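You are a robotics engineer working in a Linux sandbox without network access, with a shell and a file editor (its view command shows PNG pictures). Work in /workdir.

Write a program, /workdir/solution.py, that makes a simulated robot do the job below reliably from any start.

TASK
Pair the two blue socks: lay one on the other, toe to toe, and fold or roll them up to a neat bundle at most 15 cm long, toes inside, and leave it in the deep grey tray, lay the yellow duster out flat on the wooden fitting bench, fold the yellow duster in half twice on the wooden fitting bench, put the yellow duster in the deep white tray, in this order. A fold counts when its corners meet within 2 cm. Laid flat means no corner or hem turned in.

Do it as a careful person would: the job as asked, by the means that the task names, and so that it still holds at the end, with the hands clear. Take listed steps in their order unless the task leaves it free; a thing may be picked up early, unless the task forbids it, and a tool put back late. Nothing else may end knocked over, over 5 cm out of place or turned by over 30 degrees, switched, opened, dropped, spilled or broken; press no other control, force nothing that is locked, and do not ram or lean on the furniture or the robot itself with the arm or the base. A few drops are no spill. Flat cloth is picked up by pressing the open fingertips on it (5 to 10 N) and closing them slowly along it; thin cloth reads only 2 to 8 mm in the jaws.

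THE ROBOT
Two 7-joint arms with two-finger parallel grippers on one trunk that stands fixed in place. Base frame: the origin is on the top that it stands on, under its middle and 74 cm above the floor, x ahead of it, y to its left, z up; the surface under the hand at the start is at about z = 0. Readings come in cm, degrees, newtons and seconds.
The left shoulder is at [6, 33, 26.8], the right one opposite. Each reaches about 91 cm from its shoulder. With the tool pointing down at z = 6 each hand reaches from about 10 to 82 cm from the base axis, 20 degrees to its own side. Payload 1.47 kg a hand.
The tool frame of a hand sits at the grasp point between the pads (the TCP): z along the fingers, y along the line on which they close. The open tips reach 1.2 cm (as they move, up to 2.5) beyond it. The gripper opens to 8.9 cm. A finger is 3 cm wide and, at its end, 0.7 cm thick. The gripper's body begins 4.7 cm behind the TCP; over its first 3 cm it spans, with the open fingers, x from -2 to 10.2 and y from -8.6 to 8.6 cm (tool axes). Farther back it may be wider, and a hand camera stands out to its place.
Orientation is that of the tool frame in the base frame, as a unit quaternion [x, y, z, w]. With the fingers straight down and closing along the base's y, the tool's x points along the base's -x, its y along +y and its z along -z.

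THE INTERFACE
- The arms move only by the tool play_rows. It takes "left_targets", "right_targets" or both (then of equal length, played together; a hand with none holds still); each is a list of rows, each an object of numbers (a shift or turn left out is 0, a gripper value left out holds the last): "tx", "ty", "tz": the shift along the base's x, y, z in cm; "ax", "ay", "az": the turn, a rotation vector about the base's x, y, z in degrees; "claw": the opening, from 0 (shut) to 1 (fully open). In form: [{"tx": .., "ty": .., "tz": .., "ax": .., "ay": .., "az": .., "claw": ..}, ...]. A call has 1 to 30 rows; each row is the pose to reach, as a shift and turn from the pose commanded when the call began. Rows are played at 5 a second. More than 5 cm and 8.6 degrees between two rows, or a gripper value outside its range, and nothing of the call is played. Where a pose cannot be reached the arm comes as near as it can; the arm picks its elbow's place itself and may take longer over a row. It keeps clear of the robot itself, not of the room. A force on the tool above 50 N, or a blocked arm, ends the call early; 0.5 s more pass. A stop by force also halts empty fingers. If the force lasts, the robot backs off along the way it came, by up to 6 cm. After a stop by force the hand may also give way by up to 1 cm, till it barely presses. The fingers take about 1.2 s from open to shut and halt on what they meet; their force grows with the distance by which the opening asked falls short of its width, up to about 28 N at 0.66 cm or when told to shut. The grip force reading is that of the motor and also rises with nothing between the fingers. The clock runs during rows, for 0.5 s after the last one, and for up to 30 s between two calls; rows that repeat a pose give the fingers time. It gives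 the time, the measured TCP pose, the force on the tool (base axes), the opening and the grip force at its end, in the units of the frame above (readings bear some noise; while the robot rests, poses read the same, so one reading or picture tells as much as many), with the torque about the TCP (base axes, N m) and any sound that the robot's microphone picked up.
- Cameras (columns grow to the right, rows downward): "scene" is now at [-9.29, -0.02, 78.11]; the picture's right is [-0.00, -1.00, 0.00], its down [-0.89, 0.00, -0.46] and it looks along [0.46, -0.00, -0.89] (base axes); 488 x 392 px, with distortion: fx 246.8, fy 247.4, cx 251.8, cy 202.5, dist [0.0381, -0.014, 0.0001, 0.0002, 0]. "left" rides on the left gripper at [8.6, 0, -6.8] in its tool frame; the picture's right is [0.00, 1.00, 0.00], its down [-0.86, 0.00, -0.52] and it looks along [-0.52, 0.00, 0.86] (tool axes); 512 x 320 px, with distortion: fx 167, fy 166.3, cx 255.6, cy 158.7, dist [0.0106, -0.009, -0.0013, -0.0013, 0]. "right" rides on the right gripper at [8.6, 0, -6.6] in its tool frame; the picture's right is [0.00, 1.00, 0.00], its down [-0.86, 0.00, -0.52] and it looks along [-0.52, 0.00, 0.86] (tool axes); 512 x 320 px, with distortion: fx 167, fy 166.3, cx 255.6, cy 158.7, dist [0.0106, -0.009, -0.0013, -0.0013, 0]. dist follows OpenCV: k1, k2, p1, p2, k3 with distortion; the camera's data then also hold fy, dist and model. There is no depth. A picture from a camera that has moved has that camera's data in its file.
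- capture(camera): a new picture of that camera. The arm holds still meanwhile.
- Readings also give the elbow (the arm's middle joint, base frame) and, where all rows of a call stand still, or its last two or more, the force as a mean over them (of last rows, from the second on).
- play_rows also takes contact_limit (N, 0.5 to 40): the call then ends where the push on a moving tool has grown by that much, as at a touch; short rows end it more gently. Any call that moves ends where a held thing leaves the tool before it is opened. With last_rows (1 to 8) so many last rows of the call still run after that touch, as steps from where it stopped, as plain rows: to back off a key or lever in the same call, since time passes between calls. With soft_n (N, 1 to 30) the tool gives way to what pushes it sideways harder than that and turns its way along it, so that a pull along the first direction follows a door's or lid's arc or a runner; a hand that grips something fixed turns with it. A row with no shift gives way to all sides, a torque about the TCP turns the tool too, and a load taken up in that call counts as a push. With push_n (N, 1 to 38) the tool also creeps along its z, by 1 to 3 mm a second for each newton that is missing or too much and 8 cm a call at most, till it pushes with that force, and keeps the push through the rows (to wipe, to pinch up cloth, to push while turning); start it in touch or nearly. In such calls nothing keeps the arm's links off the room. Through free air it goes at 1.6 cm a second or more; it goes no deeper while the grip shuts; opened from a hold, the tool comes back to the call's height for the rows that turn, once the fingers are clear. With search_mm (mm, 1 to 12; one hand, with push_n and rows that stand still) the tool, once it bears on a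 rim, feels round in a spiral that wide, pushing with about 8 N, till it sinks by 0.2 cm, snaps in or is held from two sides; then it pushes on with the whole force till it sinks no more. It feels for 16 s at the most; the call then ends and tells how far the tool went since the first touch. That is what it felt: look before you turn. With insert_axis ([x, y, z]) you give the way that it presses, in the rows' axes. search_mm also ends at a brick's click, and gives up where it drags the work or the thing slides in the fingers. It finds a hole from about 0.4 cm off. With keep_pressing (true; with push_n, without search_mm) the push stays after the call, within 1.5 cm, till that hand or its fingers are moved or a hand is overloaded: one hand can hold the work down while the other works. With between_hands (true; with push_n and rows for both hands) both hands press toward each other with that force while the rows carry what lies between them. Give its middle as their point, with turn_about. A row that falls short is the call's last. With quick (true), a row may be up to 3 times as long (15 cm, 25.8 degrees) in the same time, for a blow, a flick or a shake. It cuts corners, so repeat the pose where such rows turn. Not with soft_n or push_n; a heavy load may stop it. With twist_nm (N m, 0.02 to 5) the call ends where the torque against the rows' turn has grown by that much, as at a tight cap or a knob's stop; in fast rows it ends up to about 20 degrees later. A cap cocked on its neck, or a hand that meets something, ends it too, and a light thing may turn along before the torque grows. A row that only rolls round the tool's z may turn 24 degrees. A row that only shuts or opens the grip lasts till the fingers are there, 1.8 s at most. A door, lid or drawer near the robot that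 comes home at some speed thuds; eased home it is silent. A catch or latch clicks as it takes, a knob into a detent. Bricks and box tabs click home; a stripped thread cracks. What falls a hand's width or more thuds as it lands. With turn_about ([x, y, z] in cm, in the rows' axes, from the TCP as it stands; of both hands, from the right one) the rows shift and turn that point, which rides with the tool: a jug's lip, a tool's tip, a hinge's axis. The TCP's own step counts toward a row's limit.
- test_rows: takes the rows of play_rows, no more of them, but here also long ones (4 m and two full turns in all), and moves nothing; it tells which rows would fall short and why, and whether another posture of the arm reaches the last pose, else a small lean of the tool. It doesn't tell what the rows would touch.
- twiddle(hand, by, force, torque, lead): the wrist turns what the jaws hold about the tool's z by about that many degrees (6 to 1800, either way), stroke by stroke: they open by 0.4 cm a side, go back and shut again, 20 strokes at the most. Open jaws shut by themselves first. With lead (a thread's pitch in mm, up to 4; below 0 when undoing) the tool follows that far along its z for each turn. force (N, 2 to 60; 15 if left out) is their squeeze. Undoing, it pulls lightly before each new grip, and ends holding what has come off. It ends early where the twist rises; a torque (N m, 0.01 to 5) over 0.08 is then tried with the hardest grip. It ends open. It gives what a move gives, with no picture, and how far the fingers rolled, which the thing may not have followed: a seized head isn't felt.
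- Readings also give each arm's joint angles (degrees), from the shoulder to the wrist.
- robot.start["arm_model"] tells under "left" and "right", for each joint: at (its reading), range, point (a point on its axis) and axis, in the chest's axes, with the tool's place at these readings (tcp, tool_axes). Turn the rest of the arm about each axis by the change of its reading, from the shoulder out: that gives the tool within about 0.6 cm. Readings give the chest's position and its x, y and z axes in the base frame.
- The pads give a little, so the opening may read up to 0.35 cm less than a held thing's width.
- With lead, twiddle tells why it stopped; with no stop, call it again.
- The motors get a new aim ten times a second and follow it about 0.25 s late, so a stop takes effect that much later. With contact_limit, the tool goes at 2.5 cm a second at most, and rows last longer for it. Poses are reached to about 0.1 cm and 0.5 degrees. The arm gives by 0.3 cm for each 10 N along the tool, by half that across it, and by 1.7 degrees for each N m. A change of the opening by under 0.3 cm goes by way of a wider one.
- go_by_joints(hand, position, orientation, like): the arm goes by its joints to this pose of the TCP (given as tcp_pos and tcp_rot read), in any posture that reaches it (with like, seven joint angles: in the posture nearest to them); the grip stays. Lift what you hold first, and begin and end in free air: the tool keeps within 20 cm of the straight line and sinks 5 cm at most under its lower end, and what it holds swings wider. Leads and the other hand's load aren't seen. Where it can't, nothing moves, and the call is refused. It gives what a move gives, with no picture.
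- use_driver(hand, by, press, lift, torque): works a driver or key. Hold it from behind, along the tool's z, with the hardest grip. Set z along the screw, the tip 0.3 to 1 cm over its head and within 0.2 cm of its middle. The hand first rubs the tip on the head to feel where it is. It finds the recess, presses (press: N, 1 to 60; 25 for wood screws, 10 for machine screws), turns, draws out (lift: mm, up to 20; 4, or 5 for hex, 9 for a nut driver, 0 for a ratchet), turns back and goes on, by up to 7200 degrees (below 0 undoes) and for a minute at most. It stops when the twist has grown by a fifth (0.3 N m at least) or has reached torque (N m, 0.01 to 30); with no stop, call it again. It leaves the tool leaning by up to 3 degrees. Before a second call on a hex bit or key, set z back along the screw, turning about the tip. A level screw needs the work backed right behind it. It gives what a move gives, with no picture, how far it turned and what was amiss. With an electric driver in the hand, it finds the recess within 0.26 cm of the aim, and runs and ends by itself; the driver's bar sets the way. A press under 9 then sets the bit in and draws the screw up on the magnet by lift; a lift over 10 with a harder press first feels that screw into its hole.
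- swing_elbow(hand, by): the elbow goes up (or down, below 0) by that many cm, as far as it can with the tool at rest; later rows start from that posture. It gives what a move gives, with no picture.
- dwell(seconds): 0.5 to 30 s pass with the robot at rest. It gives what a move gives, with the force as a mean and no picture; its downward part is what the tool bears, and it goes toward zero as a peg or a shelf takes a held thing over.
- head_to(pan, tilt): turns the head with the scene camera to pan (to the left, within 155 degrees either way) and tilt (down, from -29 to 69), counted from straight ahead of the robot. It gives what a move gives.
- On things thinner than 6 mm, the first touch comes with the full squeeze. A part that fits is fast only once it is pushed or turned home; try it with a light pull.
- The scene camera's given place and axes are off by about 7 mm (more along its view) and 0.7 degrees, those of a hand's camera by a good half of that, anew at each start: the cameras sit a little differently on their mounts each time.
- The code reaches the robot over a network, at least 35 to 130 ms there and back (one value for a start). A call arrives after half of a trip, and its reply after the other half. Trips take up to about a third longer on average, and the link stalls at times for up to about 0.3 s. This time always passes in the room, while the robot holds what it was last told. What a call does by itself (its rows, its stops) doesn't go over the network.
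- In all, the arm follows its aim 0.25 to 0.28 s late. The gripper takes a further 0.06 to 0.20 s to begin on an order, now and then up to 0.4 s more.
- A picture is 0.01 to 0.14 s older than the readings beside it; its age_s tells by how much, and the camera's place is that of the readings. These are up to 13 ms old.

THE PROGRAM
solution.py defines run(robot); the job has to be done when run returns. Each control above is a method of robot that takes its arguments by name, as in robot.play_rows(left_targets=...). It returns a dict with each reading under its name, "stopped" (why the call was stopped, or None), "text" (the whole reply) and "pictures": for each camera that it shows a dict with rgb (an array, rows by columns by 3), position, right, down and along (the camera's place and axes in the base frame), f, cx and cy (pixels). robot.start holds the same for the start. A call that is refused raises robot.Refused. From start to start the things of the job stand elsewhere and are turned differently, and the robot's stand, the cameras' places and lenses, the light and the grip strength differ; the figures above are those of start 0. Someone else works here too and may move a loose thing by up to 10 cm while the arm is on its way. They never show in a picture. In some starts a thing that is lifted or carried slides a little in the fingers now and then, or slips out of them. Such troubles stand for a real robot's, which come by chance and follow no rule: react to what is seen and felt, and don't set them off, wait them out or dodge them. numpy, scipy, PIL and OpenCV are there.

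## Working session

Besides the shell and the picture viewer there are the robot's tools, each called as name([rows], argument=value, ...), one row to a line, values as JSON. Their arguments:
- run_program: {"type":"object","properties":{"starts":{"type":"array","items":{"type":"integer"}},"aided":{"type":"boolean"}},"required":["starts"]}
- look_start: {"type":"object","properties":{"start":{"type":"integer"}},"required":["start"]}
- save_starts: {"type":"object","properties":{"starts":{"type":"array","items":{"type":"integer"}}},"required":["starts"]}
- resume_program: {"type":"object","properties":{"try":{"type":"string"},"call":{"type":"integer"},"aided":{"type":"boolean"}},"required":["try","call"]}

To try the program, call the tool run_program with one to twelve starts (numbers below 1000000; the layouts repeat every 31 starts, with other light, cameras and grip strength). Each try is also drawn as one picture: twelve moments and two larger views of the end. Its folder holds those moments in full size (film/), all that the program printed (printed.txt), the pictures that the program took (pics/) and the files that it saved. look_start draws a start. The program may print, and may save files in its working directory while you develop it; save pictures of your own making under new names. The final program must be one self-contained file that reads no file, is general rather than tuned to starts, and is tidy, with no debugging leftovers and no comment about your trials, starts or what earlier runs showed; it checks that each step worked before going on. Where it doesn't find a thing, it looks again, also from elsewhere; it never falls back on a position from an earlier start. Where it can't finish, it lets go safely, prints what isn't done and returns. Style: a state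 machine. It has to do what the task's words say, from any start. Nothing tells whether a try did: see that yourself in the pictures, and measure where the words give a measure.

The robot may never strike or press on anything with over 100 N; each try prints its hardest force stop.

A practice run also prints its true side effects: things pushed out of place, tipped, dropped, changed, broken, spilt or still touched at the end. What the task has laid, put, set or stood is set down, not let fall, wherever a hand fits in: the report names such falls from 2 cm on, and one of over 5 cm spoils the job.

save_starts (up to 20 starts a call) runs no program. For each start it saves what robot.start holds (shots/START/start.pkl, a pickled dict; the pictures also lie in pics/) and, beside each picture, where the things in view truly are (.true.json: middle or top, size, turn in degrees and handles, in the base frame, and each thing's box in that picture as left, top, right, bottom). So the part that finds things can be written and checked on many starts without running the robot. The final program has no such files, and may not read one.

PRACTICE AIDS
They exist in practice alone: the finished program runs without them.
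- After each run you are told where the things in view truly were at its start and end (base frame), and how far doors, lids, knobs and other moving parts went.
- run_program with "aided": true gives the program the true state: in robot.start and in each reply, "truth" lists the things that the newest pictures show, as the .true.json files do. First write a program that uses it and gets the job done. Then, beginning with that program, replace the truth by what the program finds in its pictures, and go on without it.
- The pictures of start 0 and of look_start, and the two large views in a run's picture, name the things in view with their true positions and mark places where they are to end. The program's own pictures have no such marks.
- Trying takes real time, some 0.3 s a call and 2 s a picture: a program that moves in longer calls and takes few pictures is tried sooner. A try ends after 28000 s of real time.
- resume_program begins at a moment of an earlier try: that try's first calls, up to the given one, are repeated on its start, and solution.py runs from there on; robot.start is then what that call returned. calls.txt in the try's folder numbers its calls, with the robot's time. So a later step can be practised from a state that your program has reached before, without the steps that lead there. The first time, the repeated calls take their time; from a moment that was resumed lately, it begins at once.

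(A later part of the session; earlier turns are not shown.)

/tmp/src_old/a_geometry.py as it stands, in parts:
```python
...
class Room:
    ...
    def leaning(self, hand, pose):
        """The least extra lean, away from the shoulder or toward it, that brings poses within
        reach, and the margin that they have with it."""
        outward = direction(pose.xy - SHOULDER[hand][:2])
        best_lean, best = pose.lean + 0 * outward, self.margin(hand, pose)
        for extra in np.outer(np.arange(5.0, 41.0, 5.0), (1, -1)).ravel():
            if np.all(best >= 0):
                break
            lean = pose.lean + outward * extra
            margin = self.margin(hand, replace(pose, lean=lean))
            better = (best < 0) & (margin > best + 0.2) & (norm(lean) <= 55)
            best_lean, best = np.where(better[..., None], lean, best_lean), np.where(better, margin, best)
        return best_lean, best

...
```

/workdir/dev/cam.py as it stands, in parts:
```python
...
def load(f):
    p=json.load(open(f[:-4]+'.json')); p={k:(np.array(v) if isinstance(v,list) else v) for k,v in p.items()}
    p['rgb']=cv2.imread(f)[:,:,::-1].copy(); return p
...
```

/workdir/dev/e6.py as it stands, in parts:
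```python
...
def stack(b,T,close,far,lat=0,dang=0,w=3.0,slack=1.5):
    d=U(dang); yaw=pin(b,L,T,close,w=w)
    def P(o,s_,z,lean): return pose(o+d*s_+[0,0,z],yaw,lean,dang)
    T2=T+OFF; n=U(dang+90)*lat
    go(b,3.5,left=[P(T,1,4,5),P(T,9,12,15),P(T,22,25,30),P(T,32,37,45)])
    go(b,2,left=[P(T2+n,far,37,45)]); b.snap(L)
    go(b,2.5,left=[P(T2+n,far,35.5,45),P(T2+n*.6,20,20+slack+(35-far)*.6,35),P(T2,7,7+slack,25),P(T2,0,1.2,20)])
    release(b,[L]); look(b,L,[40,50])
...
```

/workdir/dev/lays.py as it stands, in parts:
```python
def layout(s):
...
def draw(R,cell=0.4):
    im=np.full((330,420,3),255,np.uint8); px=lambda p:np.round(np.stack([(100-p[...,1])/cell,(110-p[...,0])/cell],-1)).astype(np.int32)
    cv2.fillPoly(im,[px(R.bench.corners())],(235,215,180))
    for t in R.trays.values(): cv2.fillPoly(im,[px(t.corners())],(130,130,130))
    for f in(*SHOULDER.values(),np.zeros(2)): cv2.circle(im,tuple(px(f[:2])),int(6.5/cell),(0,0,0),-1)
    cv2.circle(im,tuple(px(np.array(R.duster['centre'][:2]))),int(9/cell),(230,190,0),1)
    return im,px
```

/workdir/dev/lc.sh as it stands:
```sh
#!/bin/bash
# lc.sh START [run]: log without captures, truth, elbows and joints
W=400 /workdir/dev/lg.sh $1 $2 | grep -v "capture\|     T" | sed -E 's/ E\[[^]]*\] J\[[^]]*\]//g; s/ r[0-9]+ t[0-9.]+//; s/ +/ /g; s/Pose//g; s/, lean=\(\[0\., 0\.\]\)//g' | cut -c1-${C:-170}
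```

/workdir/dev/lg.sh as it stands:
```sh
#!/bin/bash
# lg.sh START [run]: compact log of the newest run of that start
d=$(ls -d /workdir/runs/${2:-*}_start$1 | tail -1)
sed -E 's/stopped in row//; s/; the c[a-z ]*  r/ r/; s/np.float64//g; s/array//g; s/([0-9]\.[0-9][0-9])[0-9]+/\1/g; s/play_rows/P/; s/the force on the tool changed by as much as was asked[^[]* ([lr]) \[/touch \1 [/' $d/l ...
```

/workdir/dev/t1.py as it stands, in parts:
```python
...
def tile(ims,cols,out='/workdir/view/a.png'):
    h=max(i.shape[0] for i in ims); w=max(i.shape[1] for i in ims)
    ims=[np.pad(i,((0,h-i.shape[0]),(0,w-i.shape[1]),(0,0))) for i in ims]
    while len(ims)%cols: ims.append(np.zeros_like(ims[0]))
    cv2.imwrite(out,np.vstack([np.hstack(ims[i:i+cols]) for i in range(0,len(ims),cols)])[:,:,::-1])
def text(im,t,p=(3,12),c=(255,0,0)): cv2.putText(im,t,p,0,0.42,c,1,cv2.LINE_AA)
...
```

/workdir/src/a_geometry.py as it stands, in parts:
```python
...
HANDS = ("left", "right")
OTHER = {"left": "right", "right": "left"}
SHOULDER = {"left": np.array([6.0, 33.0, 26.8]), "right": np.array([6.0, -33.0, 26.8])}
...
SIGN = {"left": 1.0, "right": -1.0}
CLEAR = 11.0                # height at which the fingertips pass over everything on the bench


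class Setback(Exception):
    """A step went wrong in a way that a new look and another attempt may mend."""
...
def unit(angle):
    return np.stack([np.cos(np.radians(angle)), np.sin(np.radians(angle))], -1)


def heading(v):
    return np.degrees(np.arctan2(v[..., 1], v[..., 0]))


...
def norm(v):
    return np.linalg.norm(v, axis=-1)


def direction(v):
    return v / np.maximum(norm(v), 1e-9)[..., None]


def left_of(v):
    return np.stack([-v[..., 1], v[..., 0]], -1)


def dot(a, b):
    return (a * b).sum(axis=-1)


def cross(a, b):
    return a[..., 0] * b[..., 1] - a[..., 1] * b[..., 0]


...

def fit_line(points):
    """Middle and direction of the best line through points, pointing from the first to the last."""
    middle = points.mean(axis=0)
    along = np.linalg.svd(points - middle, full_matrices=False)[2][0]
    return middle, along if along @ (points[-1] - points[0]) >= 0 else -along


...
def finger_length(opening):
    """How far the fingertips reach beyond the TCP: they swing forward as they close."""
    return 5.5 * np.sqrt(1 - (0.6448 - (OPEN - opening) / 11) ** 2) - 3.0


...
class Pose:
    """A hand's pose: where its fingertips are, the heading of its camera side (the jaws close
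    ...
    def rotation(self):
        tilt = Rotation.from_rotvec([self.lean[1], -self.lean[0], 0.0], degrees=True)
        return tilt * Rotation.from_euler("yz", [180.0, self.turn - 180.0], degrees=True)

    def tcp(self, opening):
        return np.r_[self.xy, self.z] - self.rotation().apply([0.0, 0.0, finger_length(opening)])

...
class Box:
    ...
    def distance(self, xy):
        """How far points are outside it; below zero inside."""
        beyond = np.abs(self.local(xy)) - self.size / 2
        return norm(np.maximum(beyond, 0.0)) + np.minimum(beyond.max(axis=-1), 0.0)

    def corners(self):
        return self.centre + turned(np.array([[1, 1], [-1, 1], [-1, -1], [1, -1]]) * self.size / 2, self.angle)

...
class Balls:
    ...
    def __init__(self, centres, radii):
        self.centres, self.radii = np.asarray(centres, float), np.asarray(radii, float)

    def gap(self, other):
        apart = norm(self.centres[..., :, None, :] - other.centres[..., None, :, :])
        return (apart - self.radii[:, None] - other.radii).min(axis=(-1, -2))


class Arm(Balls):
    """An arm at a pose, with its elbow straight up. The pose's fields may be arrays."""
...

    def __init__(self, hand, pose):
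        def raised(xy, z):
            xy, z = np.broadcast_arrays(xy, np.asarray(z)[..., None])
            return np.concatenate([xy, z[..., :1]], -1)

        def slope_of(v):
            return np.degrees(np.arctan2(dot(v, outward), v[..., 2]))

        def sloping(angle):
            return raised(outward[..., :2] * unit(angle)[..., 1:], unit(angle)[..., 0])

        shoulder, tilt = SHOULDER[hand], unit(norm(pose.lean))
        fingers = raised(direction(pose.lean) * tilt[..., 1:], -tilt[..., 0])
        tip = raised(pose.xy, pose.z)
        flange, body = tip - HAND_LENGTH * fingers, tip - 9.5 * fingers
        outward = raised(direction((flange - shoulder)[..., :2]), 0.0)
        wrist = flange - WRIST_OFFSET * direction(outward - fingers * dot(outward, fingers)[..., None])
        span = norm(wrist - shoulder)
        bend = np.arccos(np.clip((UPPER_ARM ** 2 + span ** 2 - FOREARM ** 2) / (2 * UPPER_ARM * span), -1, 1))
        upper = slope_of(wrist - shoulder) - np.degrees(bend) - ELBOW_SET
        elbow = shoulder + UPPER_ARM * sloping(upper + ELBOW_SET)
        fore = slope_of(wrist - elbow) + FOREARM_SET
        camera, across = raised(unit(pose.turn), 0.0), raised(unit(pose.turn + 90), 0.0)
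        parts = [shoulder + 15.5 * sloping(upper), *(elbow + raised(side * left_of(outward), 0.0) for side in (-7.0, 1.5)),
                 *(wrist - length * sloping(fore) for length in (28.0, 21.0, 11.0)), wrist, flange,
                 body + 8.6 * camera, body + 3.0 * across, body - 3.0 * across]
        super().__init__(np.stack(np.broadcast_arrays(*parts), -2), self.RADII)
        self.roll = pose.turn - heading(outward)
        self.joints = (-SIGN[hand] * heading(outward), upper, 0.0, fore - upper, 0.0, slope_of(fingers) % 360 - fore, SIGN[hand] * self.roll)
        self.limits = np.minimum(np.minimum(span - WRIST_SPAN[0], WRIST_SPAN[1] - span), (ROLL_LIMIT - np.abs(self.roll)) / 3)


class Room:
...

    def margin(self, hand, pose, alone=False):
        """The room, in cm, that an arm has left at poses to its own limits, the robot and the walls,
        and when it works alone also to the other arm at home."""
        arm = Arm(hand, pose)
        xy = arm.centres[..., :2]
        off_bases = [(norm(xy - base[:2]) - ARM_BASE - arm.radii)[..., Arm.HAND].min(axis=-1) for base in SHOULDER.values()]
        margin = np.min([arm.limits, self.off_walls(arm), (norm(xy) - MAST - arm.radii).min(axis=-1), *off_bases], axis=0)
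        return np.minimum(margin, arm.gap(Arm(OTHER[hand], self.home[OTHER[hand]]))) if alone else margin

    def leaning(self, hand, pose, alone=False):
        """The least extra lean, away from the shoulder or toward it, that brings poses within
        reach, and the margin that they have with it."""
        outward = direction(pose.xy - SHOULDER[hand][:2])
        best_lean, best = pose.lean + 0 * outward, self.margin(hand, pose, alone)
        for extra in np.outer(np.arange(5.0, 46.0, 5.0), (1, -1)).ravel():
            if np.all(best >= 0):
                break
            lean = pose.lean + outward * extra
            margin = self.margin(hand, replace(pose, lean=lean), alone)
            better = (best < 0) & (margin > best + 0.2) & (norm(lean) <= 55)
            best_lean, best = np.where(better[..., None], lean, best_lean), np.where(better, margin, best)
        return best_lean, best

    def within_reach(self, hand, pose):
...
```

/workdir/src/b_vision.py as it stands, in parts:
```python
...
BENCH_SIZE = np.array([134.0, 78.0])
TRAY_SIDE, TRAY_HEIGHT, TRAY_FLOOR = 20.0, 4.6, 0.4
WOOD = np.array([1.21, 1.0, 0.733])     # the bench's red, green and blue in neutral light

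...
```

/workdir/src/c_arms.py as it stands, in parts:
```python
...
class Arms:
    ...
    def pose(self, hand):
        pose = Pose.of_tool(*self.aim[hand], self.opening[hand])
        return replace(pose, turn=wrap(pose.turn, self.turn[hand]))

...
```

View /workdir/view/a.png

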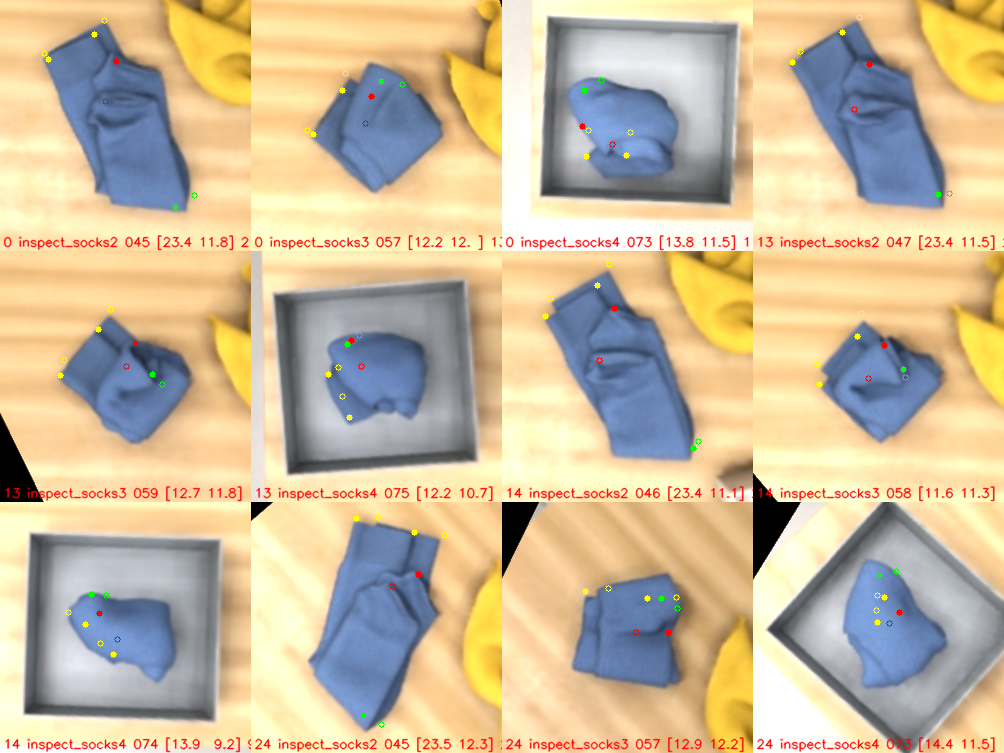

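View /workdir/start0/pics/000_scene.png

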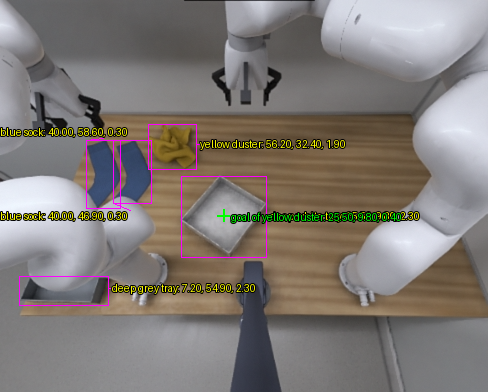

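```bash
cd /workdir; C=120 dev/lc.sh 0 023 | awk '/== stack_socks/,/== inspect_duster/' | grep -v "like\|go_by" | head -70
```

```text
== stack_socks
[20] P 1 l [35.96,46.33,36.73] F[-0.6,0.5,-0.1] w2.99 g0.1
[23] P 4 l [24.32,58.55,3.86] F[0.0,0.7,0.8] w2.99 g0.0
[24] P 5 5 (left hand): touch l [24.39,58.51,2.74] F[-0.4,1.3,1.0] w2.99 g0.0
[25] P 5 l [24.26,58.51,2.68] F[1.6,1.3,5.0] w0.4 g6.5
[26] P 17 l [54.49,58.65,38.61] F[0.1,0.1,-0.4] w0.35 g6.4
[27] P 6 l [57.47,48.93,38.42] F[-0.4,0.2,-0.3] w0.35 g6.1
[28] P 22 l [23.82,47.32,3.32] F[0.3,0.3,-0.5] w0.35 g5.9
[29] P 1 l [23.83,47.33,3.46] F[1.3,-0.1,0.1] w2.95 g0.0
[30] P 4 l [23.92,47.21,11.55] F[-0.8,0.3,0.4] w2.95 g0.1
== inspect_socks1
[31] P 1 l [24.14,47.07,12.14] F[-0.2,-0.5,-1.1] w8.85 g0.1
SEEN [(337, [37.1, 15.4], [41.0, 46.0])]
== fold_toes
[34] P 1 l [40.68,39.05,28.65] F[1.0,0.1,0.5] w4.45 g0.0
[37] P 3 l [24.15,49.65,4.52] F[-0.6,-0.1,-0.5] w4.45 g0.1
[38] P 6 6 (left hand): touch l [24.15,49.62,2.77] F[-0.2,0.0,1.6] w4.45 g0.1
[39] P 5 l [24.28,49.79,2.83] F[1.4,-0.1,6.8] w0.44 g28.0
[40] P 15 l [48.11,46.99,4.28] F[-0.2,-0.2,1.1] w0.44 g28.3
[41] P 1 l [48.06,46.96,4.36] F[-0.2,-0.5,-0.2] w3.95 g0.0
[42] P 4 l [48.0,47.13,12.33] F[-0.5,-0.9,-0.1] w3.95 g0.1
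== inspect_socks2
[43] P 1 l [47.92,47.1,12.14] F[-1.0,-0.3,0.7] w8.85 g0.0
SEEN [(215, [23.4, 11.9], [46.0, 46.0])]
== fold_heels
[46] P 1 l [48.09,40.25,28.42] F[0.1,-0.6,-0.6] w5.45 g0.0
[49] P 3 l [38.04,43.19,5.43] F[0.9,-0.4,0.5] w5.45 g0.0
[50] P 9 9 (left hand): touch l [37.99,43.33,3.03] F[0.5,-0.9,2.9] w5.49 g0.7
[51] P 5 l [38.14,43.3,3.34] F[1.4,-1.0,9.0] w0.75 g21.9
[52] P 11 l [52.79,49.63,5.67] F[-0.6,0.4,1.1] w0.66 g24.3
[53] P 1 l [52.76,49.6,5.66] F[0.1,-0.6,0.1] w3.99 g0.1
[54] P 4 l [52.72,49.46,13.52] F[0.8,0.6,0.6] w3.99 g0.1
== inspect_socks3
[55] P 1 l [52.7,49.42,12.16] F[0.0,-0.1,0.5] w8.88 g0.0
SEEN [(131, [12.2, 12.1], [52.0, 50.0])]
== stow_socks
[60] P 3 l [50.81,48.96,5.54] F[-0.5,-0.4,0.0] w8.88 g0.1
[61] P 12 11 (left hand): touch l [50.92,49.09,2.09] F[0.1,-0.4,1.1] w8.88 g0.9
[62] P 5 l [51.3,48.92,3.24] F[0.2,-2.8,12.7] w1.54 g27.1
[63] P 3 l [50.78,48.98,6.47] F[0.1,-0.6,0.6] w1.45 g24.7
[64] P 2 l [50.92,49.2,13.39] F[0.0,-0.2,-1.3] w1.45 g24.3
[67] P 4 l [6.54,55.01,9.44] F[0.2,-0.2,-0.6] w1.41 g21.6
[68] P 14 13 (left hand): touch l [6.54,55.23,4.42] F[0.1,0.0,1.4] w1.35 g22.2
[69] P 1 l [6.57,55.1,3.45] F[-0.4,0.0,0.7] w7.95 g0.8
[70] P 4 l [6.67,55.24,11.5] F[-0.8,0.0,-0.1] w7.95 g0.0
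== inspect_socks4
[71] P 1 l [6.66,55.32,12.1] F[0.6,-0.3,0.5] w8.89 g0.1
SEEN [(119, [13.2, 12.0], [5.0, 57.0])]
== inspect_duster0
```

```bash
cd /workdir; python dev/rep.py 023; cat dev/lays.py; cat dev/kin.py
```

```text
0 (L0,258.0s) S1 337:37.1x15.4 toe2.0 heel3.1 cuff1.4 | S2 215:23.4x11.9 toe4.7 heel2.5 cuff1.2 in5.3,7.6 | S3 131:12.2x12.1 toe3.1 heel2.4 cuff1.2 in5.1,4.6 | S4 119:13.2x12.0 toe3.9 heel2.3 cuff2.7 in3.5,0.5 | D0 0.3 | D0 0.6 | D0 1.0 815:29.8x27.8 | D1 434:28.9x15.6 m0.7,1.3 | D2 179:16.4x11.9 m6.1 top5.5 | D3 189:16.0x14.0 m7.8 top6.0
5 (L5,289.3s) S1 349:37.0x15.8 toe0.6 heel1.7 cuff2.1 | S2 217:23.4x11.7 toe4.1 heel1.3 cuff2.1 in5.7,7.4 | S3 111:11.8x11.3 toe3.5 heel1.9 cuff2.0 in5.5,3.4 | S4 99:14.6x9.3 toe2.4 heel1.2 cuff1.5 in2.2,2.4 | D0 0.3 | !drag_duster: stopped in row 4 (left hand): the arm was blocked (hand on the | D0 0.5 | D0 0.65 | D0 0.89 | !inspect_duster0: stopped (left hand): the force on the tool passed its limit at | D0 0.89 | D0 0.74 | D0 0.75 | D0 0.41 | !spread_duster: the right hand fell short | D0 0.41
7 (L7,262.9s) !stack_socks: stopped in row 4 (left hand): the force on the tool passed its | S1 349:36.7x16.1 toe1.2 heel1.3 cuff2.3 | S2 216:23.0x12.2 toe4.3 heel1.7 cuff2.4 in5.7,5.3 | S3 128:13.0x12.5 toe3.0 heel1.4 cuff2.6 in3.9,5.0 | S4 119:13.3x11.2 toe2.7 heel1.8 cuff2.0 in2.5,3.5 | D0 0.3 | D0 0.59 | D0 1.0 816:30.0x27.9 | D1 424:28.7x15.4 m0.5,0.6 | D2 174:16.2x11.6 m5.8 top5.7 | D3 243:18.7x16.0 m10.1 top5.4
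13 (L13,282.2s) S1 345:36.9x15.8 toe0.7 heel1.5 cuff1.9 | S2 213:23.4x11.5 toe5.3 heel1.2 cuff2.1 in5.8,8.4 | S3 127:12.7x11.8 toe2.7 heel1.6 cuff2.1 in5.8,5.4 | S4 107:12.2x10.7 toe3.2 heel1.6 cuff1.6 in5.6,3.5 | D0 0.3 | D0 0.57 | D0 0.41 | D0 0.99 793:30.1x27.4 | D1 419:28.4x15.2 m0.2,0.5 | D2 195:15.9x13.1 m3.8 top5.8 | D3 203:16.0x15.7 m8.1 top6.3
14 (L14,279.5s) S1 352:37.3x15.6 toe0.7 heel1.7 cuff2.4 | S2 212:23.4x11.1 toe6.0 heel1.0 cuff2.4 in4.8,8.2 | S3 113:11.6x11.3 toe4.1 heel0.9 cuff2.4 in5.1,4.6 | S4 95:13.9x9.2 toe3.6 heel1.6 cuff2.2 in2.4,3.0 | D0 0.3 | D0 0.56 | D0 0.86 | D0 1.0 818:29.6x28.1 | D1 420:28.7x15.2 m0.5,0.9 | D2 261:17.8x15.3 m7.1 top2.7 | D3 194:15.9x13.3 m5.2 top4.8
24 (L24,150.0s) S1 363:36.9x16.2 toe0.3 heel2.6 cuff3.0 | S2 227:23.5x12.3 toe3.2 heel2.2 cuff3.0 in5.9,6.8 | S3 126:12.8x12.3 toe3.6 heel2.1 cuff2.9 in6.1,4.4 | S4 122:14.4x11.5 toe1.6 heel1.9 cuff1.0 in2.4,2.3 | D0 0.3 | !drag_duster: stopped in row 4 (left hand): the arm was blocked (hand on the | !inspect_duster0: the left hand fell short | D0 0.3 | !inspect_duster0: stopped in row 1 (left hand): the arm was blocked (hand on the | D0 0.3 | D0 0.56 | !spread_duster: the right hand fell short
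def layout(s):
    th={}
    for k in [s]+[x for x in map(int,__import__('os').listdir('/workdir/shots')) if x%31==s and x!=s]:
      for c in('scene','left','right'):
        for t in json.load(open(f'/workdir/shots/{k}/pics/000_{c}.true.json'))['things']:
            if 'bench' in t['name']: th['bench']=Box(np.array(t['top'][:2]),t['yaw'],np.array(t['size']))
            elif 'tray' in t['name']: th[t['name'].split()[1]]=Box(np.array(t.get('centre',t.get('top'))[:2]),t['yaw'],np.array([21.,20]) if 'white' in t['name'] else np.array([20.,19]))
            elif 'duster' in t['name']: th['duster']=t
    R=Room(th['bench']); R.trays={k:th[k] for k in('white','grey') if k in th}; R.duster=th['duster']; return R
def draw(R,cell=0.4):
    im=np.full((330,420,3),255,np.uint8); px=lambda p:np.round(np.stack([(100-p[...,1])/cell,(110-p[...,0])/cell],-1)).astype(np.int32)
    cv2.fillPoly(im,[px(R.bench.corners())],(235,215,180))
    for t in R.trays.values(): cv2.fillPoly(im,[px(t.corners())],(130,130,130))
    for f in(*SHOULDER.values(),np.zeros(2)): cv2.circle(im,tuple(px(f[:2])),int(6.5/cell),(0,0,0),-1)
    cv2.circle(im,tuple(px(np.array(R.duster['centre'][:2]))),int(9/cell),(230,190,0),1)
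    return im,px
exec(open('/workdir/dev/t1.py').read()); exec(open('/workdir/dev/lays.py').read())
import re,os
M=pickle.load(open('/workdir/shots/0/start.pkl','rb'))['arm_model']
def fk(hand,q):
    m=M[hand]; P=np.array(m['point'])+[0,0,26.8]; A=np.array(m['axis']); tcp=np.array(m['tcp'])+[0,0,26.8]; T=np.array(m['tool_axes']).T
    for i in range(7):
        R=Rotation.from_rotvec(A[i]*(q[i]-m['at'][i]),degrees=True); p=P[i].copy()
        P[i+1:]=R.apply(P[i+1:]-p)+p if i<6 else P[i+1:]; 
        if i<6: A[i+1:]=R.apply(A[i+1:])
        tcp=R.apply(tcp-p)+p; T=R.as_matrix()@T
    return P,A,tcp,T
def entries():
    for f in glob.glob('/workdir/runs/*/log.txt'):
        s=int(f.split('start')[1].split('/')[0])
        for line in open(f):
            for m in re.finditer(r' ([lr]) (\[[^]]*\]) F\S+ w\S+ g\S+ E(\[[^]]*\]) J(\[[^]]*\])',line):
                yield s,f,line,{'l':'left','r':'right'}[m[1]],np.array(json.loads(m[2])),np.array(json.loads(m[3])),np.array(json.loads(m[4]),float)
```

```bash
cd /workdir; cat dev/e9.py | head -60; for s in 7 38 69; do head -1 runs/016_start$s/log.txt; tail -2 runs/016_start$s/log.txt | cut -c1-100; done; grep -h "VAR" runs/016*/log.txt | head -20; for s in 0 7 13; do head -1 runs/023_start$s/log.txt; tail -1 runs/023_start$s/log.txt; grep -A1 "^==" runs/023_start$s/log.txt | grep -v "^--" | paste - - | sed -E 's/== ([a-z_0-9]+).* t([0-9.]+) .*/\1@\2/' | tr '\n' ' '; done
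```

```text
import itertools, json
def prelude(r,A,P,C):
    for h in HANDS: A.corrected(View(r.start['pictures'][h]),h)
    park(A)
    s=duster(A,'left',V(56,32),90,'heap'); c=max(s.corners(),key=Corner.quality)
    g=grip_for('left',c,c.inward,3.0,0.2,near=0); g=take(A,dict(left=g),dict(left=c),3.0)['left']
    end=V(50,-16); dd=direction(end-g.xy); t=g.turn+wrap(heading(-dd)-heading(c.inward)); zz=4
    A.glide(dict(left=[g.shifted(up=3),Pose(g.xy+dd*12,zz,t),Pose(end-dd*5,zz,t),Pose(end,1.0,t)]),3.5)
    A.let_go(['left'],3.5)
    for i in range(4):
        s=duster(A,'left',C+V(3,0),0,f'look{i}'); cs=square(s)
        if len(cs)==4 and cs[3].quality()>0.4 and s.area>800: return s
        if i==3: return s
        try: spread(A,s,C,V(1,0),P)
        except Setback as e: log('SETBACK',e); A.let_go(HANDS,4); P['w']+=0.7
        park(A)
def near_corner(A,h,xy):
    v=A.picture(h); sh=cloth_in(v,is_yellow,xy,half=14,least_area=5)
    cs=[k for s in sh for k in s.corners(155) if norm(k.xy-xy)<4.0]
    return max(cs,key=lambda k:k.quality()+0.05/(1+norm(k.xy-xy))) if cs else None
def main(r):
    A=Arms(r); A.room=ROOM; k=START//31
    P=dict(w=[4.5,5.5][k%2],inset=[0.3,-0.5,0.8][k%3],run=6,slack=0.8,z=[0.7,1.2][k//2%2],step=2.5,wipe=[0,3][k//6%2]); log(P); C=V(46,-12)
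    s=prelude(r,A,P,C); cs=square(s); sg=dict(left=1,right=-1)
    near=sorted(cs,key=lambda c:c.xy[0])[:2]; src=dict(zip(HANDS,sorted(near,key=lambda c:-c.xy[1])))
    combos=list(itertools.product([3,4,5,6],['diag','along'],[-1.2,-0.3,0.6])); rng=np.random.default_rng(k//3); order=rng.permutation(24)[k%3*8:k%3*8+8]
    for n,i in enumerate(sorted(order,key=lambda i:combos[i][0])):
        w,dr,inset=combos[i]; slow=k//3%2; note(f'test{n}')
        close={h:src[h].inward if dr=='diag' else turned(src[h].inward,45*sg[h]) for h in HANDS}
        def grips(): return {h:grip_for(h,src[h],close[h],w,inset,away=V(0.5,sg[h])) for h in HANDS}
        g=grips(); A.travel({h:g[h].shifted(unit(g[h].turn)*-2.5,up=7) for h in HANDS},opening=OPEN,height=6)
        src={h:near_corner(A,h,src[h].xy) or src[h] for h in HANDS}; g=grips(); q0={h:src[h].quality() for h in HANDS}
        tc=np.array([t for t in r.truth if 'duster' in t['name']][0]['own_corners'])[:,:2]; idx={h:int(norm(tc-src[h].xy).argmin()) for h in HANDS}
        A.glide({h:[g[h].shifted(up=4),g[h].shifted(up=1.2)] for h in HANDS},2.0,w)
        p={h:replace(g[h],z=0.03) for h in HANDS}; A.glide({h:[p[h]] for h in HANDS},0.4); f0={h:A.force(h)[2] for h in HANDS}
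        if slow:
            for o in np.arange(w-0.8,0.5,-0.8): A.set_jaws(p,o)
        A.set_jaws(p,0.0); w0={h:A.width(h) for h in HANDS}; f1={h:A.force(h)[2] for h in HANDS}
        up={h:g[h].shifted(V(2,0),up=5) for h in HANDS}
        for _ in range(3):
            try: A.glide({h:[up[h]] for h in HANDS},2.0); break
            except Setback as e: log('SB',e)
        w1={h:A.width(h) for h in HANDS}
        for h in HANDS: A.picture(h)
        for _ in range(3):
            try: A.glide({h:[g[h].shifted(-close[h]*(0.5 if w1[h]>0.15 else 0),up=0.8)] for h in HANDS},2.0); break
            except Setback as e: log('SB',e)
        A.let_go(HANDS,w+0.5)
        A.travel({h:g[h].shifted(unit(g[h].turn)*-2.5,up=7) for h in HANDS},opening=OPEN,height=6)
        for h in HANDS:
            c=near_corner(A,h,src[h].xy)
            log('RES',json.dumps(dict(k=k,n=n,h=h,idx=idx[h],w=w,dr=dr,inset=inset,slow=slow,q0=round(q0[h],2),f0=f0[h],f1=f1[h],w0=w0[h],w1=w1[h],q1=round(c.quality(),2) if c else -1,moved=round(float(norm(c.xy-src[h].xy)),1) if c else -1)))
            if c: src[h]=c
start 7 Tue Dec 22 06:51:00 2026
RES {"k": 0, "n": 7, "h": "right", "idx": 1, "w": 6, "dr": "along", "inset": -0.3, "slow": 0, "q0": 
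end Tue Dec 22 07:08:24 2026
start 38 Tue Dec 22 06:51:24 2026

end Tue Dec 22 06:53:35 2026
start 69 Tue Dec 22 06:51:21 2026

end Tue Dec 22 06:56:41 2026
start 0 Tue Dec 22 13:16:10 2026
end Tue Dec 22 13:32:25 2026
survey@1.9 inspect_socks0@28.9 stack_socks@33.5 inspect_socks1@55.6 fold_toes@59.0 inspect_socks2@73.7 fold_heels@76.6 inspect_socks3@93.3 stow_socks@98.0 inspect_socks4@118.4 inspect_duster0@125.1 drag_duster@132.3 inspect_duster0@146.4 spread_duster@154.2 inspect_duster0@182.3 fold_in_half@190.9 inspect_duster1@208.4 fold_in_quarter@214.4 inspect_duster2@234.1 stow_duster@237.6 inspect_duster3@256.6 start 7 Tue Dec 22 13:16:07 2026
end Tue Dec 22 13:32:29 2026
survey@1.9 inspect_socks0@27.6 stack_socks@31.2 inspect_socks0@36.9 stack_socks@41.6 inspect_socks1@63.8 fold_toes@67.8 inspect_socks2@81.8 fold_heels@84.6 inspect_socks3@99.9 stow_socks@104.4 inspect_socks4@124.0 inspect_duster0@129.7 drag_duster@139.6 inspect_duster0@156.4 spread_duster@160.4 inspect_duster0@186.9 fold_in_half@194.3 inspect_duster1@215.6 fold_in_quarter@220.3 inspect_duster2@238.6 stow_duster@241.8 inspect_duster3@261.5 start 13 Tue Dec 22 13:16:10 2026
end Tue Dec 22 13:33:54 2026
survey@2.1 inspect_socks0@30.1 stack_socks@36.1 inspect_socks1@57.3 fold_toes@61.0 inspect_socks2@76.8 fold_heels@79.5 inspect_socks3@93.3 stow_socks@97.8 inspect_socks4@118.0 inspect_duster0@122.3 drag_duster@132.0 inspect_duster0@147.4 spread_duster@152.5 inspect_duster0@179.8 drag_duster@187.1 inspect_duster0@201.8 fold_in_half@215.2 inspect_duster1@235.2 fold_in_quarter@240.1 inspect_duster2@255.9 stow_duster@259.1 inspect_duster3@278.5 
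```

```bash
cd /workdir; W=200 dev/lg.sh 24 023 | awk '/== drag_duster/,0' | grep -v "     T\|capture" | cut -c1-200 | head -42
```

```text
== drag_duster
[76] P 1 r4 t123.2   l [59.05,7.92,28.61] F[0.3,0.1,1.1] w3.98 g0.0 E[17,26,54] J[33,15,-4,91,-10,66,57]
[77] go_by_joints  r1 t124.6   l [51.84,9.8,13.41] F[0.0,-0.1,-0.4] w3.98 g0.0 E[17,28,54] J[26,14,1,115,0,51,22]
     like [27, 14, 0, 115, 0, 51, 22]
[79] P 4 r2 t126.1   l [51.94,9.65,4.28] F[1.2,-1.0,-0.5] w3.98 g0.1 E[21,26,51] J[26,24,1,118,-1,38,22]
[80] P 6 r4 t127.9  6 (left hand): touch l [51.98,9.6,2.83] F[0.6,1.3,1.8] w3.98 g0.4 E[22,25,50] J[26,26,1,118,-1,36,23]
[81] P 5 r5 t129.5   l [52.03,9.64,2.8] F[0.8,0.7,6.7] w0.46 g27.8 E[22,25,50] J[26,26,1,118,-1,36,23]
[82] P 13 r10 t132.7   l [40.1,-17.82,3.41] F[-0.5,5.7,1.2] w0.43 g27.9 E[19,14,46] J[54,40,3,93,-2,45,81]
[83] P 1 r6 t134.9   l [40.02,-17.85,3.33] F[-1.1,4.2,1.3] w4.46 g0.0 E[19,14,46] J[54,40,3,94,-2,45,80]
[84] P 4 r3 t136.8  4 (left hand): the arm was blocked (hand on the other arm); the commanded p  l [40.15,-16.5,7.38] F[0.4,0.2,-0.6] w4.46 g0.1 E[18,15,47] J[56,37,1,91,-5,55,85]
SETBACK  4 (left hand): the arm was blocked (hand on the other arm); the commanded pose is now the measured one
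== inspect_duster0
[85] P 2 r1 t138.0   l [40.24,-15.51,9.62] F[9.3,-3.0,-30.0] w8.84 g0.0 E[18,15,47] J[56,36,0,88,-6,62,86]
SETBACK the left hand fell short
SEEN [(259, [22.7, 18.1], [62.0, 12.0])]
== inspect_duster0
[86] P 1 r2 t139.6  1 (left hand): the arm was blocked (hand on the other arm); the commanded p  l [40.2,-14.88,9.86] F[0.7,-0.6,-1.2] w8.84 g0.0 E[18,15,47] J[57,37,0,86,-7,66,88]
SETBACK  1 (left hand): the arm was blocked (hand on the other arm); the commanded pose is now the measured one
SEEN [(259, [22.7, 18.1], [62.0, 12.0])]
== inspect_duster0
[87] P 1 r1 t140.6   l [40.07,-14.95,12.28] F[1.9,1.1,2.1] w8.84 g0.1 E[17,15,48] J[57,35,0,85,-6,68,87]
[88] go_by_joints  r3 t143.1   l [25.8,11.86,12.17] F[-0.4,0.4,-0.6] w8.84 g0.1 E[0,39,56] J[45,-27,2,161,1,45,56]
     like [47, -29, 0, 160, 0, 48, 57]
[89] go_by_joints  r2 t144.6   l [39.18,-2.66,27.53] F[0.1,0.5,0.3] w8.84 g0.0 E[7,31,57] J[47,-7,2,120,-7,55,31]
     like [50, -8, 0, 119, 0, 57, 29]
[91] go_by_joints  r4 t147.6   l [51.97,2.28,27.53] F[-0.5,-0.1,-0.6] w8.84 g0.0 E[14,29,55] J[25,8,5,101,11,63,-58]
     like [29, 8, 0, 100, 0, 64, -55]
SEEN [(461, [25.9, 23.8], [50.0, -7.0])]
== spread_duster
[93] P 1 r2 t150.0   l [51.9,2.49,28.71] F[0.4,0.6,0.2] w3.97 g0.0 E[14,29,55] J[25,8,5,100,11,65,-58] r [34.91,-24.77,16.79] F[0.4,0.8,-0.9] w3.95 g0.0 E[-6,-36,54] J[14,-33,-2,158,7,51,-8]
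SETBACK the right hand fell short
end Tue Dec 22 13:27:15 2026
```

```bash
cd /workdir; cat dev/v_lays.py; cat > dev/v_lays.py <<'E'
exec(open('/workdir/dev/kin.py').read())
ims=[]
for s in range(31):
    R=layout(s); im,px=draw(R)
    for c in('scene','left','right'):
        for t in json.load(open(f'/workdir/shots/{s}/pics/000_{c}.true.json'))['things']:
            if 'sock' in t['name']: cv2.polylines(im,[px(np.array(t['own_corners']+[t['neck']])[:,:2])],True,(0,0,255),2)
    cv2.polylines(im,[px(R.trays['white'].corners())],True,(255,255,255),3)
    for h in HANDS: cv2.circle(im,tuple(px(R.home[h].xy)),5,(255,0,0),-1)
    im=cv2.resize(im,None,fx=0.45,fy=0.45,interpolation=cv2.INTER_AREA); text(im,str(s)); ims.append(im)
tile(ims,7)
E
python dev/v_lays.py
```

```text
exec(open('/workdir/dev/t1.py').read()); exec(open('/workdir/dev/lays.py').read())
ims=[]
for s in range(31):
    R=layout(s); im,px=draw(R); text(im,str(s),(5,30)); cv2.putText(im,str(s),(5,40),0,1.4,(255,0,0),2)
    if 'white' in R.trays: cv2.fillPoly(im,[px(R.trays['white'].corners())],(200,200,255))
    ims.append(cv2.resize(im,None,fx=.5,fy=.5,interpolation=cv2.INTER_AREA))
tile(ims,7)
```

View /workdir/view/a.png

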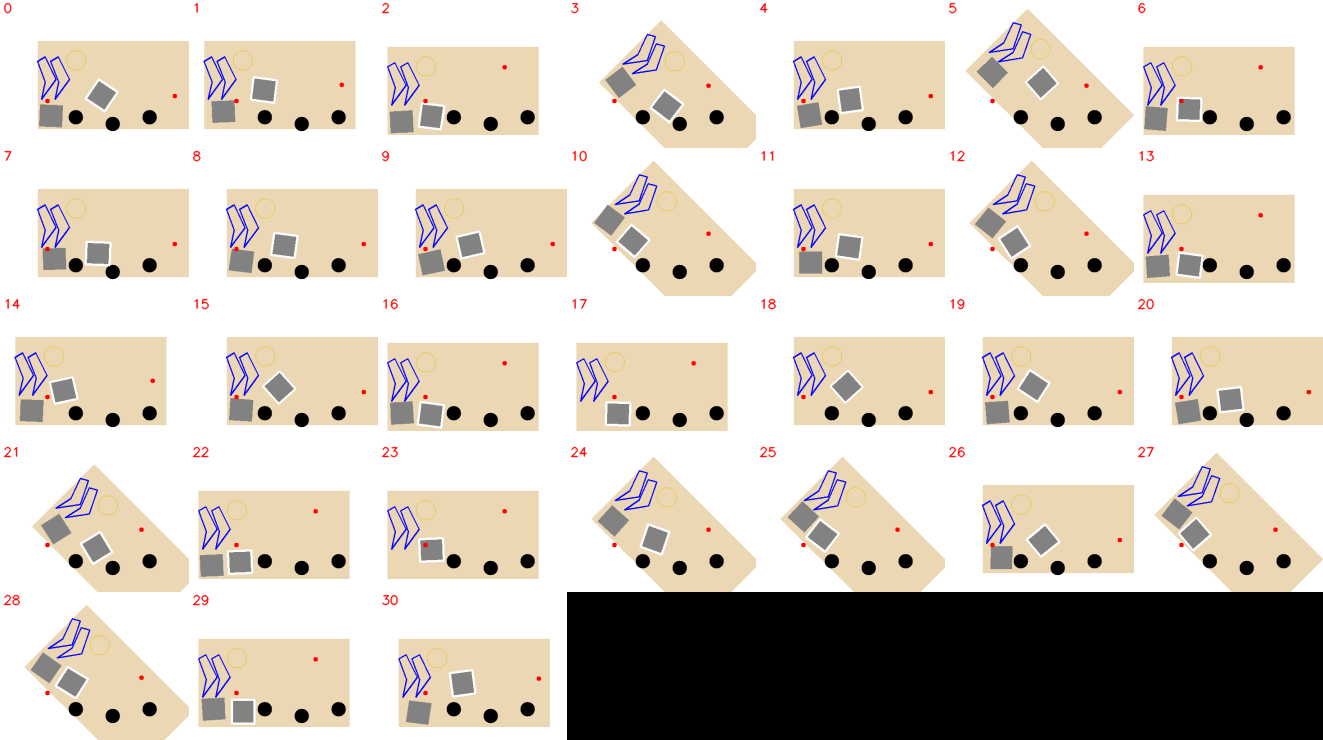

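```bash
cd /workdir; cp -r src src_v2; python - <<'E'
import re
p='src/a_geometry.py'; s=open(p).read()
s=s.replace('''CLEAR = 11.0                # height at which the fingertips pass over everything on the bench
''','''CLEAR = 11.0                # height at which the fingertips pass over everything on the bench
FINGER_END = 0.7            # thickness of a fingertip
TRAY_SIDE, TRAY_HEIGHT, TRAY_FLOOR = 20.0, 4.6, 0.4
''')
s=s.replace('''def fit_line(points):''','''def raised(xy, z):
    xy, z = np.broadcast_arrays(xy, np.asarray(z)[..., None])
    return np.concatenate([xy, z[..., :1]], -1)


def fit_line(points):''')
s=s.replace('''    def __init__(self, hand, pose):
        def raised(xy, z):
            xy, z = np.broadcast_arrays(xy, np.asarray(z)[..., None])
            return np.concatenate([xy, z[..., :1]], -1)

        def slope_of(v):''','''    def __init__(self, hand, pose):
        def slope_of(v):''')
s=s.replace('''        shoulder, tilt = SHOULDER[hand], unit(norm(pose.lean))
        fingers = raised(direction(pose.lean) * tilt[..., 1:], -tilt[..., 0])
        tip = raised(pose.xy, pose.z)
''','''        shoulder, tip = SHOULDER[hand], raised(pose.xy, pose.z)
        camera, across, fingers = pose.axes()
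''')
s=s.replace('''        camera, across = raised(unit(pose.turn), 0.0), raised(unit(pose.turn + 90), 0.0)
''','')
s=s.replace('''    def tcp(self, opening):''','''    def axes(self):
        """The directions of the camera side, of the jaws' closing and of the fingers. The fields may be arrays."""
        way, (cos, sin) = direction(self.lean), np.moveaxis(unit(norm(self.lean)), -1, 0)
        level = [raised(v + way * (dot(v, way) * (cos - 1))[..., None], dot(v, way) * sin) for v in (unit(self.turn), unit(self.turn + 90))]
        return *level, raised(way * sin[..., None], -cos)

    def gripper(self, opening):
        """Points on the outside of the fingers and on the lower edges of the gripper's body."""
        back = np.arange(0.0, 7.1, 0.7)
        out = np.minimum(opening / 2 + FINGER_END + 0.53 * back, 8.6)
        points = [(x, side * y, -b) for x in (-1.5, 1.5) for side in (-1, 1) for y, b in zip(out, back)]
        points += [(x, y, -4.7 - finger_length(opening)) for x in np.linspace(-2.0, 10.2, 6) for y in (-3.5, 0.0, 3.5)]
        return raised(self.xy, self.z)[..., None, :] + np.array(points) @ np.stack(np.broadcast_arrays(*self.axes()), -2)

    def tcp(self, opening):''')
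s=s.replace('''    def margin(self, hand, pose, alone=False):''','''    def off_rims(self, pose, opening):
        """How far the gripper is from the walls of the trays, be it inside or outside them."""
        points = pose.gripper(opening)
        over = np.maximum(points[..., 2] - TRAY_HEIGHT, 0.0)
        return np.min([np.hypot(tray.distance(points[..., :2]), over).min(axis=-1) for tray in self.trays.values()], axis=0) - 0.5

    def off_idle(self, hand, pose):
        """How far an arm is from the other one at its home."""
        return Arm(hand, pose).gap(Arm(OTHER[hand], self.home[OTHER[hand]]))

    def margin(self, hand, pose, alone=False):''')
s=s.replace('''        return np.minimum(margin, arm.gap(Arm(OTHER[hand], self.home[OTHER[hand]]))) if alone else margin
''','''        return np.minimum(margin, self.off_idle(hand, pose)) if alone else margin
''')
s=s.replace('''self.margin(hand, pose, alone)
        for extra''','''self.margin(hand, pose)
        for extra''').replace('''replace(pose, lean=lean), alone)''','''replace(pose, lean=lean))''')
s=s.replace('''        return best_lean, best
''','''        return best_lean, np.minimum(best, self.off_idle(hand, replace(pose, lean=best_lean))) if alone else best
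''')
open(p,'w').write(s)
p='src/b_vision.py'; s=open(p).read()
s=s.replace('TRAY_SIDE, TRAY_HEIGHT, TRAY_FLOOR = 20.0, 4.6, 0.4\n','')
open(p,'w').write(s)
E
cat > dev/t_toes.py <<'E'
exec(open('/workdir/dev/kin.py').read())
p=Pose(np.array([30.,10]),2.,40.,np.array([10.,-25])); print(np.round(np.array(p.axes()),3), np.round(p.rotation().as_matrix().T,3))
for s in range(31):
    R=layout(s); T={}
    for c in('scene','left','right'):
        for t in json.load(open(f'/workdir/shots/{s}/pics/000_{c}.true.json'))['things']:
            if 'sock' in t['name']: T[tuple(t['centre'])]=np.array(t['own_corners']+[t['neck']])[:,:2]
    out=[]
    for c in T.values():
        toe,cuff,bend=c[0],c[2:4].mean(0),(c[1]+c[4])/2; foot=direction(toe-bend); chord=direction(cuff-toe); hs=np.sign(cross(chord,bend-toe))
        xy=toe-foot*3.9-left_of(foot)*hs*2.7; g=Pose(xy,0.,heading(chord)+90)
        lay=Pose(xy,1.2,g.turn,chord*20); lay0=Pose(xy,1.2,g.turn)
        sc=Pose(toe+chord*2,0.,g.turn,chord*6); cr=Pose(toe-foot*2.5,0.,heading(-chord))
        out.append(f'gap {min(t.distance(toe) for t in R.trays.values()):4.1f} pinch {R.off_rims(g,3.):4.1f} lay {R.off_rims(lay,3.):4.1f} {R.off_rims(lay0,3.):4.1f} scoop {R.off_rims(sc,5.):4.1f} cross {R.off_rims(cr,8.9):4.1f}')
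    print(s,' | '.join(out))
E
python dev/t_toes.py
```

```text
[[ 0.78  0.61 -0.14]
 [-0.6   0.67 -0.43]
 [ 0.17 -0.42 -0.89]] [[ 0.78  0.61 -0.14]
 [ 0.6  -0.67  0.43]
 [ 0.17 -0.42 -0.89]]
0 gap  4.9 pinch  1.9 lay  0.0  2.4 scoop -0.2 cross  0.9 | gap  5.3 pinch  2.2 lay  0.2  2.8 scoop  0.1 cross  0.8
1 gap  3.6 pinch -0.5 lay -0.3 -0.4 scoop  1.2 cross  1.2 | gap  1.5 pinch -0.5 lay -0.3 -0.5 scoop -0.4 cross  1.0
2 gap  5.9 pinch  2.5 lay  0.4  3.0 scoop  0.7 cross  0.8 | gap  5.3 pinch  1.9 lay  0.1  2.5 scoop  0.1 cross  0.8
3 gap  2.3 pinch -0.5 lay -0.5 -0.1 scoop -0.4 cross  0.8 | gap  3.4 pinch  0.8 lay -0.4  1.3 scoop -0.3 cross  0.8
4 gap  5.5 pinch  1.6 lay -0.2  2.2 scoop  0.2 cross  0.8 | gap  3.7 pinch -0.0 lay -0.5  0.6 scoop -0.4 cross  0.8
5 gap  4.6 pinch -0.4 lay -0.4 -0.4 scoop  2.5 cross  0.8 | gap  1.0 pinch -0.5 lay -0.4 -0.5 scoop -0.4 cross  0.8
6 gap  1.6 pinch -0.5 lay -0.4 -0.4 scoop -0.5 cross  0.8 | gap  2.4 pinch -0.2 lay -0.5  0.3 scoop -0.5 cross  0.8
7 gap  1.4 pinch -0.4 lay -0.5 -0.4 scoop -0.3 cross  0.8 | gap  0.8 pinch -0.4 lay -0.3 -0.4 scoop -0.1 cross  0.8
8 gap  1.6 pinch -0.4 lay -0.5 -0.3 scoop -0.3 cross  0.9 | gap  2.8 pinch  0.3 lay -0.4  0.8 scoop -0.4 cross  0.8
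9 gap  5.8 pinch  1.6 lay -0.2  2.2 scoop  0.4 cross  0.8 | gap  3.4 pinch -0.4 lay -0.4  0.0 scoop -0.4 cross  0.8
10 gap  4.2 pinch  0.5 lay -0.5  1.1 scoop -0.4 cross  0.9 | gap  2.6 pinch -0.3 lay -0.4  0.0 scoop -0.5 cross  0.8
11 gap  4.4 pinch  1.1 lay -0.3  1.6 scoop -0.4 cross  0.9 | gap  4.1 pinch  1.1 lay -0.3  1.6 scoop -0.3 cross  1.1
12 gap  4.8 pinch  1.2 lay -0.4  1.8 scoop -0.2 cross  1.0 | gap  3.7 pinch  0.2 lay -0.4  0.8 scoop -0.5 cross  0.8
13 gap  3.0 pinch -0.2 lay -0.4  0.4 scoop -0.5 cross  0.8 | gap  2.2 pinch -0.4 lay -0.4 -0.4 scoop -0.5 cross  1.0
14 gap  4.0 pinch  0.8 lay -0.4  1.4 scoop -0.4 cross  0.8 | gap  4.1 pinch  1.2 lay -0.4  1.7 scoop -0.4 cross  1.1
15 gap  2.8 pinch  0.1 lay -0.5  0.7 scoop -0.5 cross  0.8 | gap  3.6 pinch  0.9 lay -0.5  1.4 scoop -0.4 cross  0.9
16 gap  1.7 pinch -0.5 lay -0.5 -0.5 scoop -0.5 cross  1.0 | gap  1.0 pinch -0.4 lay -0.5 -0.4 scoop -0.4 cross  0.8
17 gap 22.9 pinch 16.4 lay 16.3 16.6 scoop 20.4 cross 13.1 | gap 11.3 pinch  5.0 lay  4.9  5.0 scoop  8.8 cross  2.6
18 gap 30.0 pinch 22.6 lay 23.0 22.7 scoop 26.8 cross 19.3 | gap 19.0 pinch 11.1 lay 11.5 11.2 scoop 15.3 cross  8.4
19 gap  6.3 pinch  2.7 lay  0.6  3.3 scoop  1.0 cross  0.9 | gap  5.5 pinch  2.0 lay  0.1  2.5 scoop  0.3 cross  0.8
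20 gap  6.6 pinch  2.6 lay  0.5  3.1 scoop  1.1 cross  0.9 | gap  4.8 pinch  1.0 lay -0.4  1.5 scoop -0.2 cross  0.8
21 gap  5.5 pinch -0.5 lay -0.3 -0.4 scoop  2.5 cross  0.8 | gap  3.0 pinch  0.6 lay -0.3  1.1 scoop -0.5 cross  0.8
22 gap  5.5 pinch  2.1 lay  0.2  2.7 scoop  0.3 cross  0.8 | gap  5.1 pinch  1.8 lay -0.1  2.3 scoop -0.1 cross  0.9
23 gap 24.9 pinch 18.2 lay 18.4 18.4 scoop 22.4 cross 14.7 | gap 13.2 pinch  6.8 lay  6.9  6.8 scoop 10.9 cross  3.4
24 gap  5.1 pinch  1.6 lay -0.2  2.2 scoop -0.1 cross  0.8 | gap  4.5 pinch  1.2 lay -0.3  1.7 scoop -0.4 cross  1.1
25 gap  1.8 pinch -0.5 lay -0.4 -0.4 scoop -0.4 cross  1.2 | gap  1.5 pinch -0.5 lay -0.3 -0.5 scoop -0.4 cross  1.0
26 gap  4.5 pinch -0.2 lay -0.4  0.4 scoop  1.6 cross  0.9 | gap  2.7 pinch -0.1 lay -0.5  0.5 scoop -0.4 cross  0.8
27 gap  3.5 pinch  0.0 lay -0.4  0.6 scoop -0.5 cross  0.8 | gap  2.1 pinch -0.5 lay -0.4 -0.4 scoop -0.4 cross  1.0
28 gap  5.7 pinch  1.7 lay -0.1  2.3 scoop  0.4 cross  0.8 | gap  3.6 pinch -0.1 lay -0.5  0.5 scoop -0.5 cross  0.8
29 gap  1.8 pinch -0.4 lay -0.5 -0.4 scoop -0.4 cross  1.1 | gap  1.2 pinch -0.5 lay -0.5 -0.5 scoop -0.4 cross  0.8
30 gap  6.2 pinch  0.2 lay -0.4  0.8 scoop  3.1 cross  0.8 | gap  3.9 pinch  1.3 lay -0.4  1.9 scoop -0.4 cross  0.9
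```

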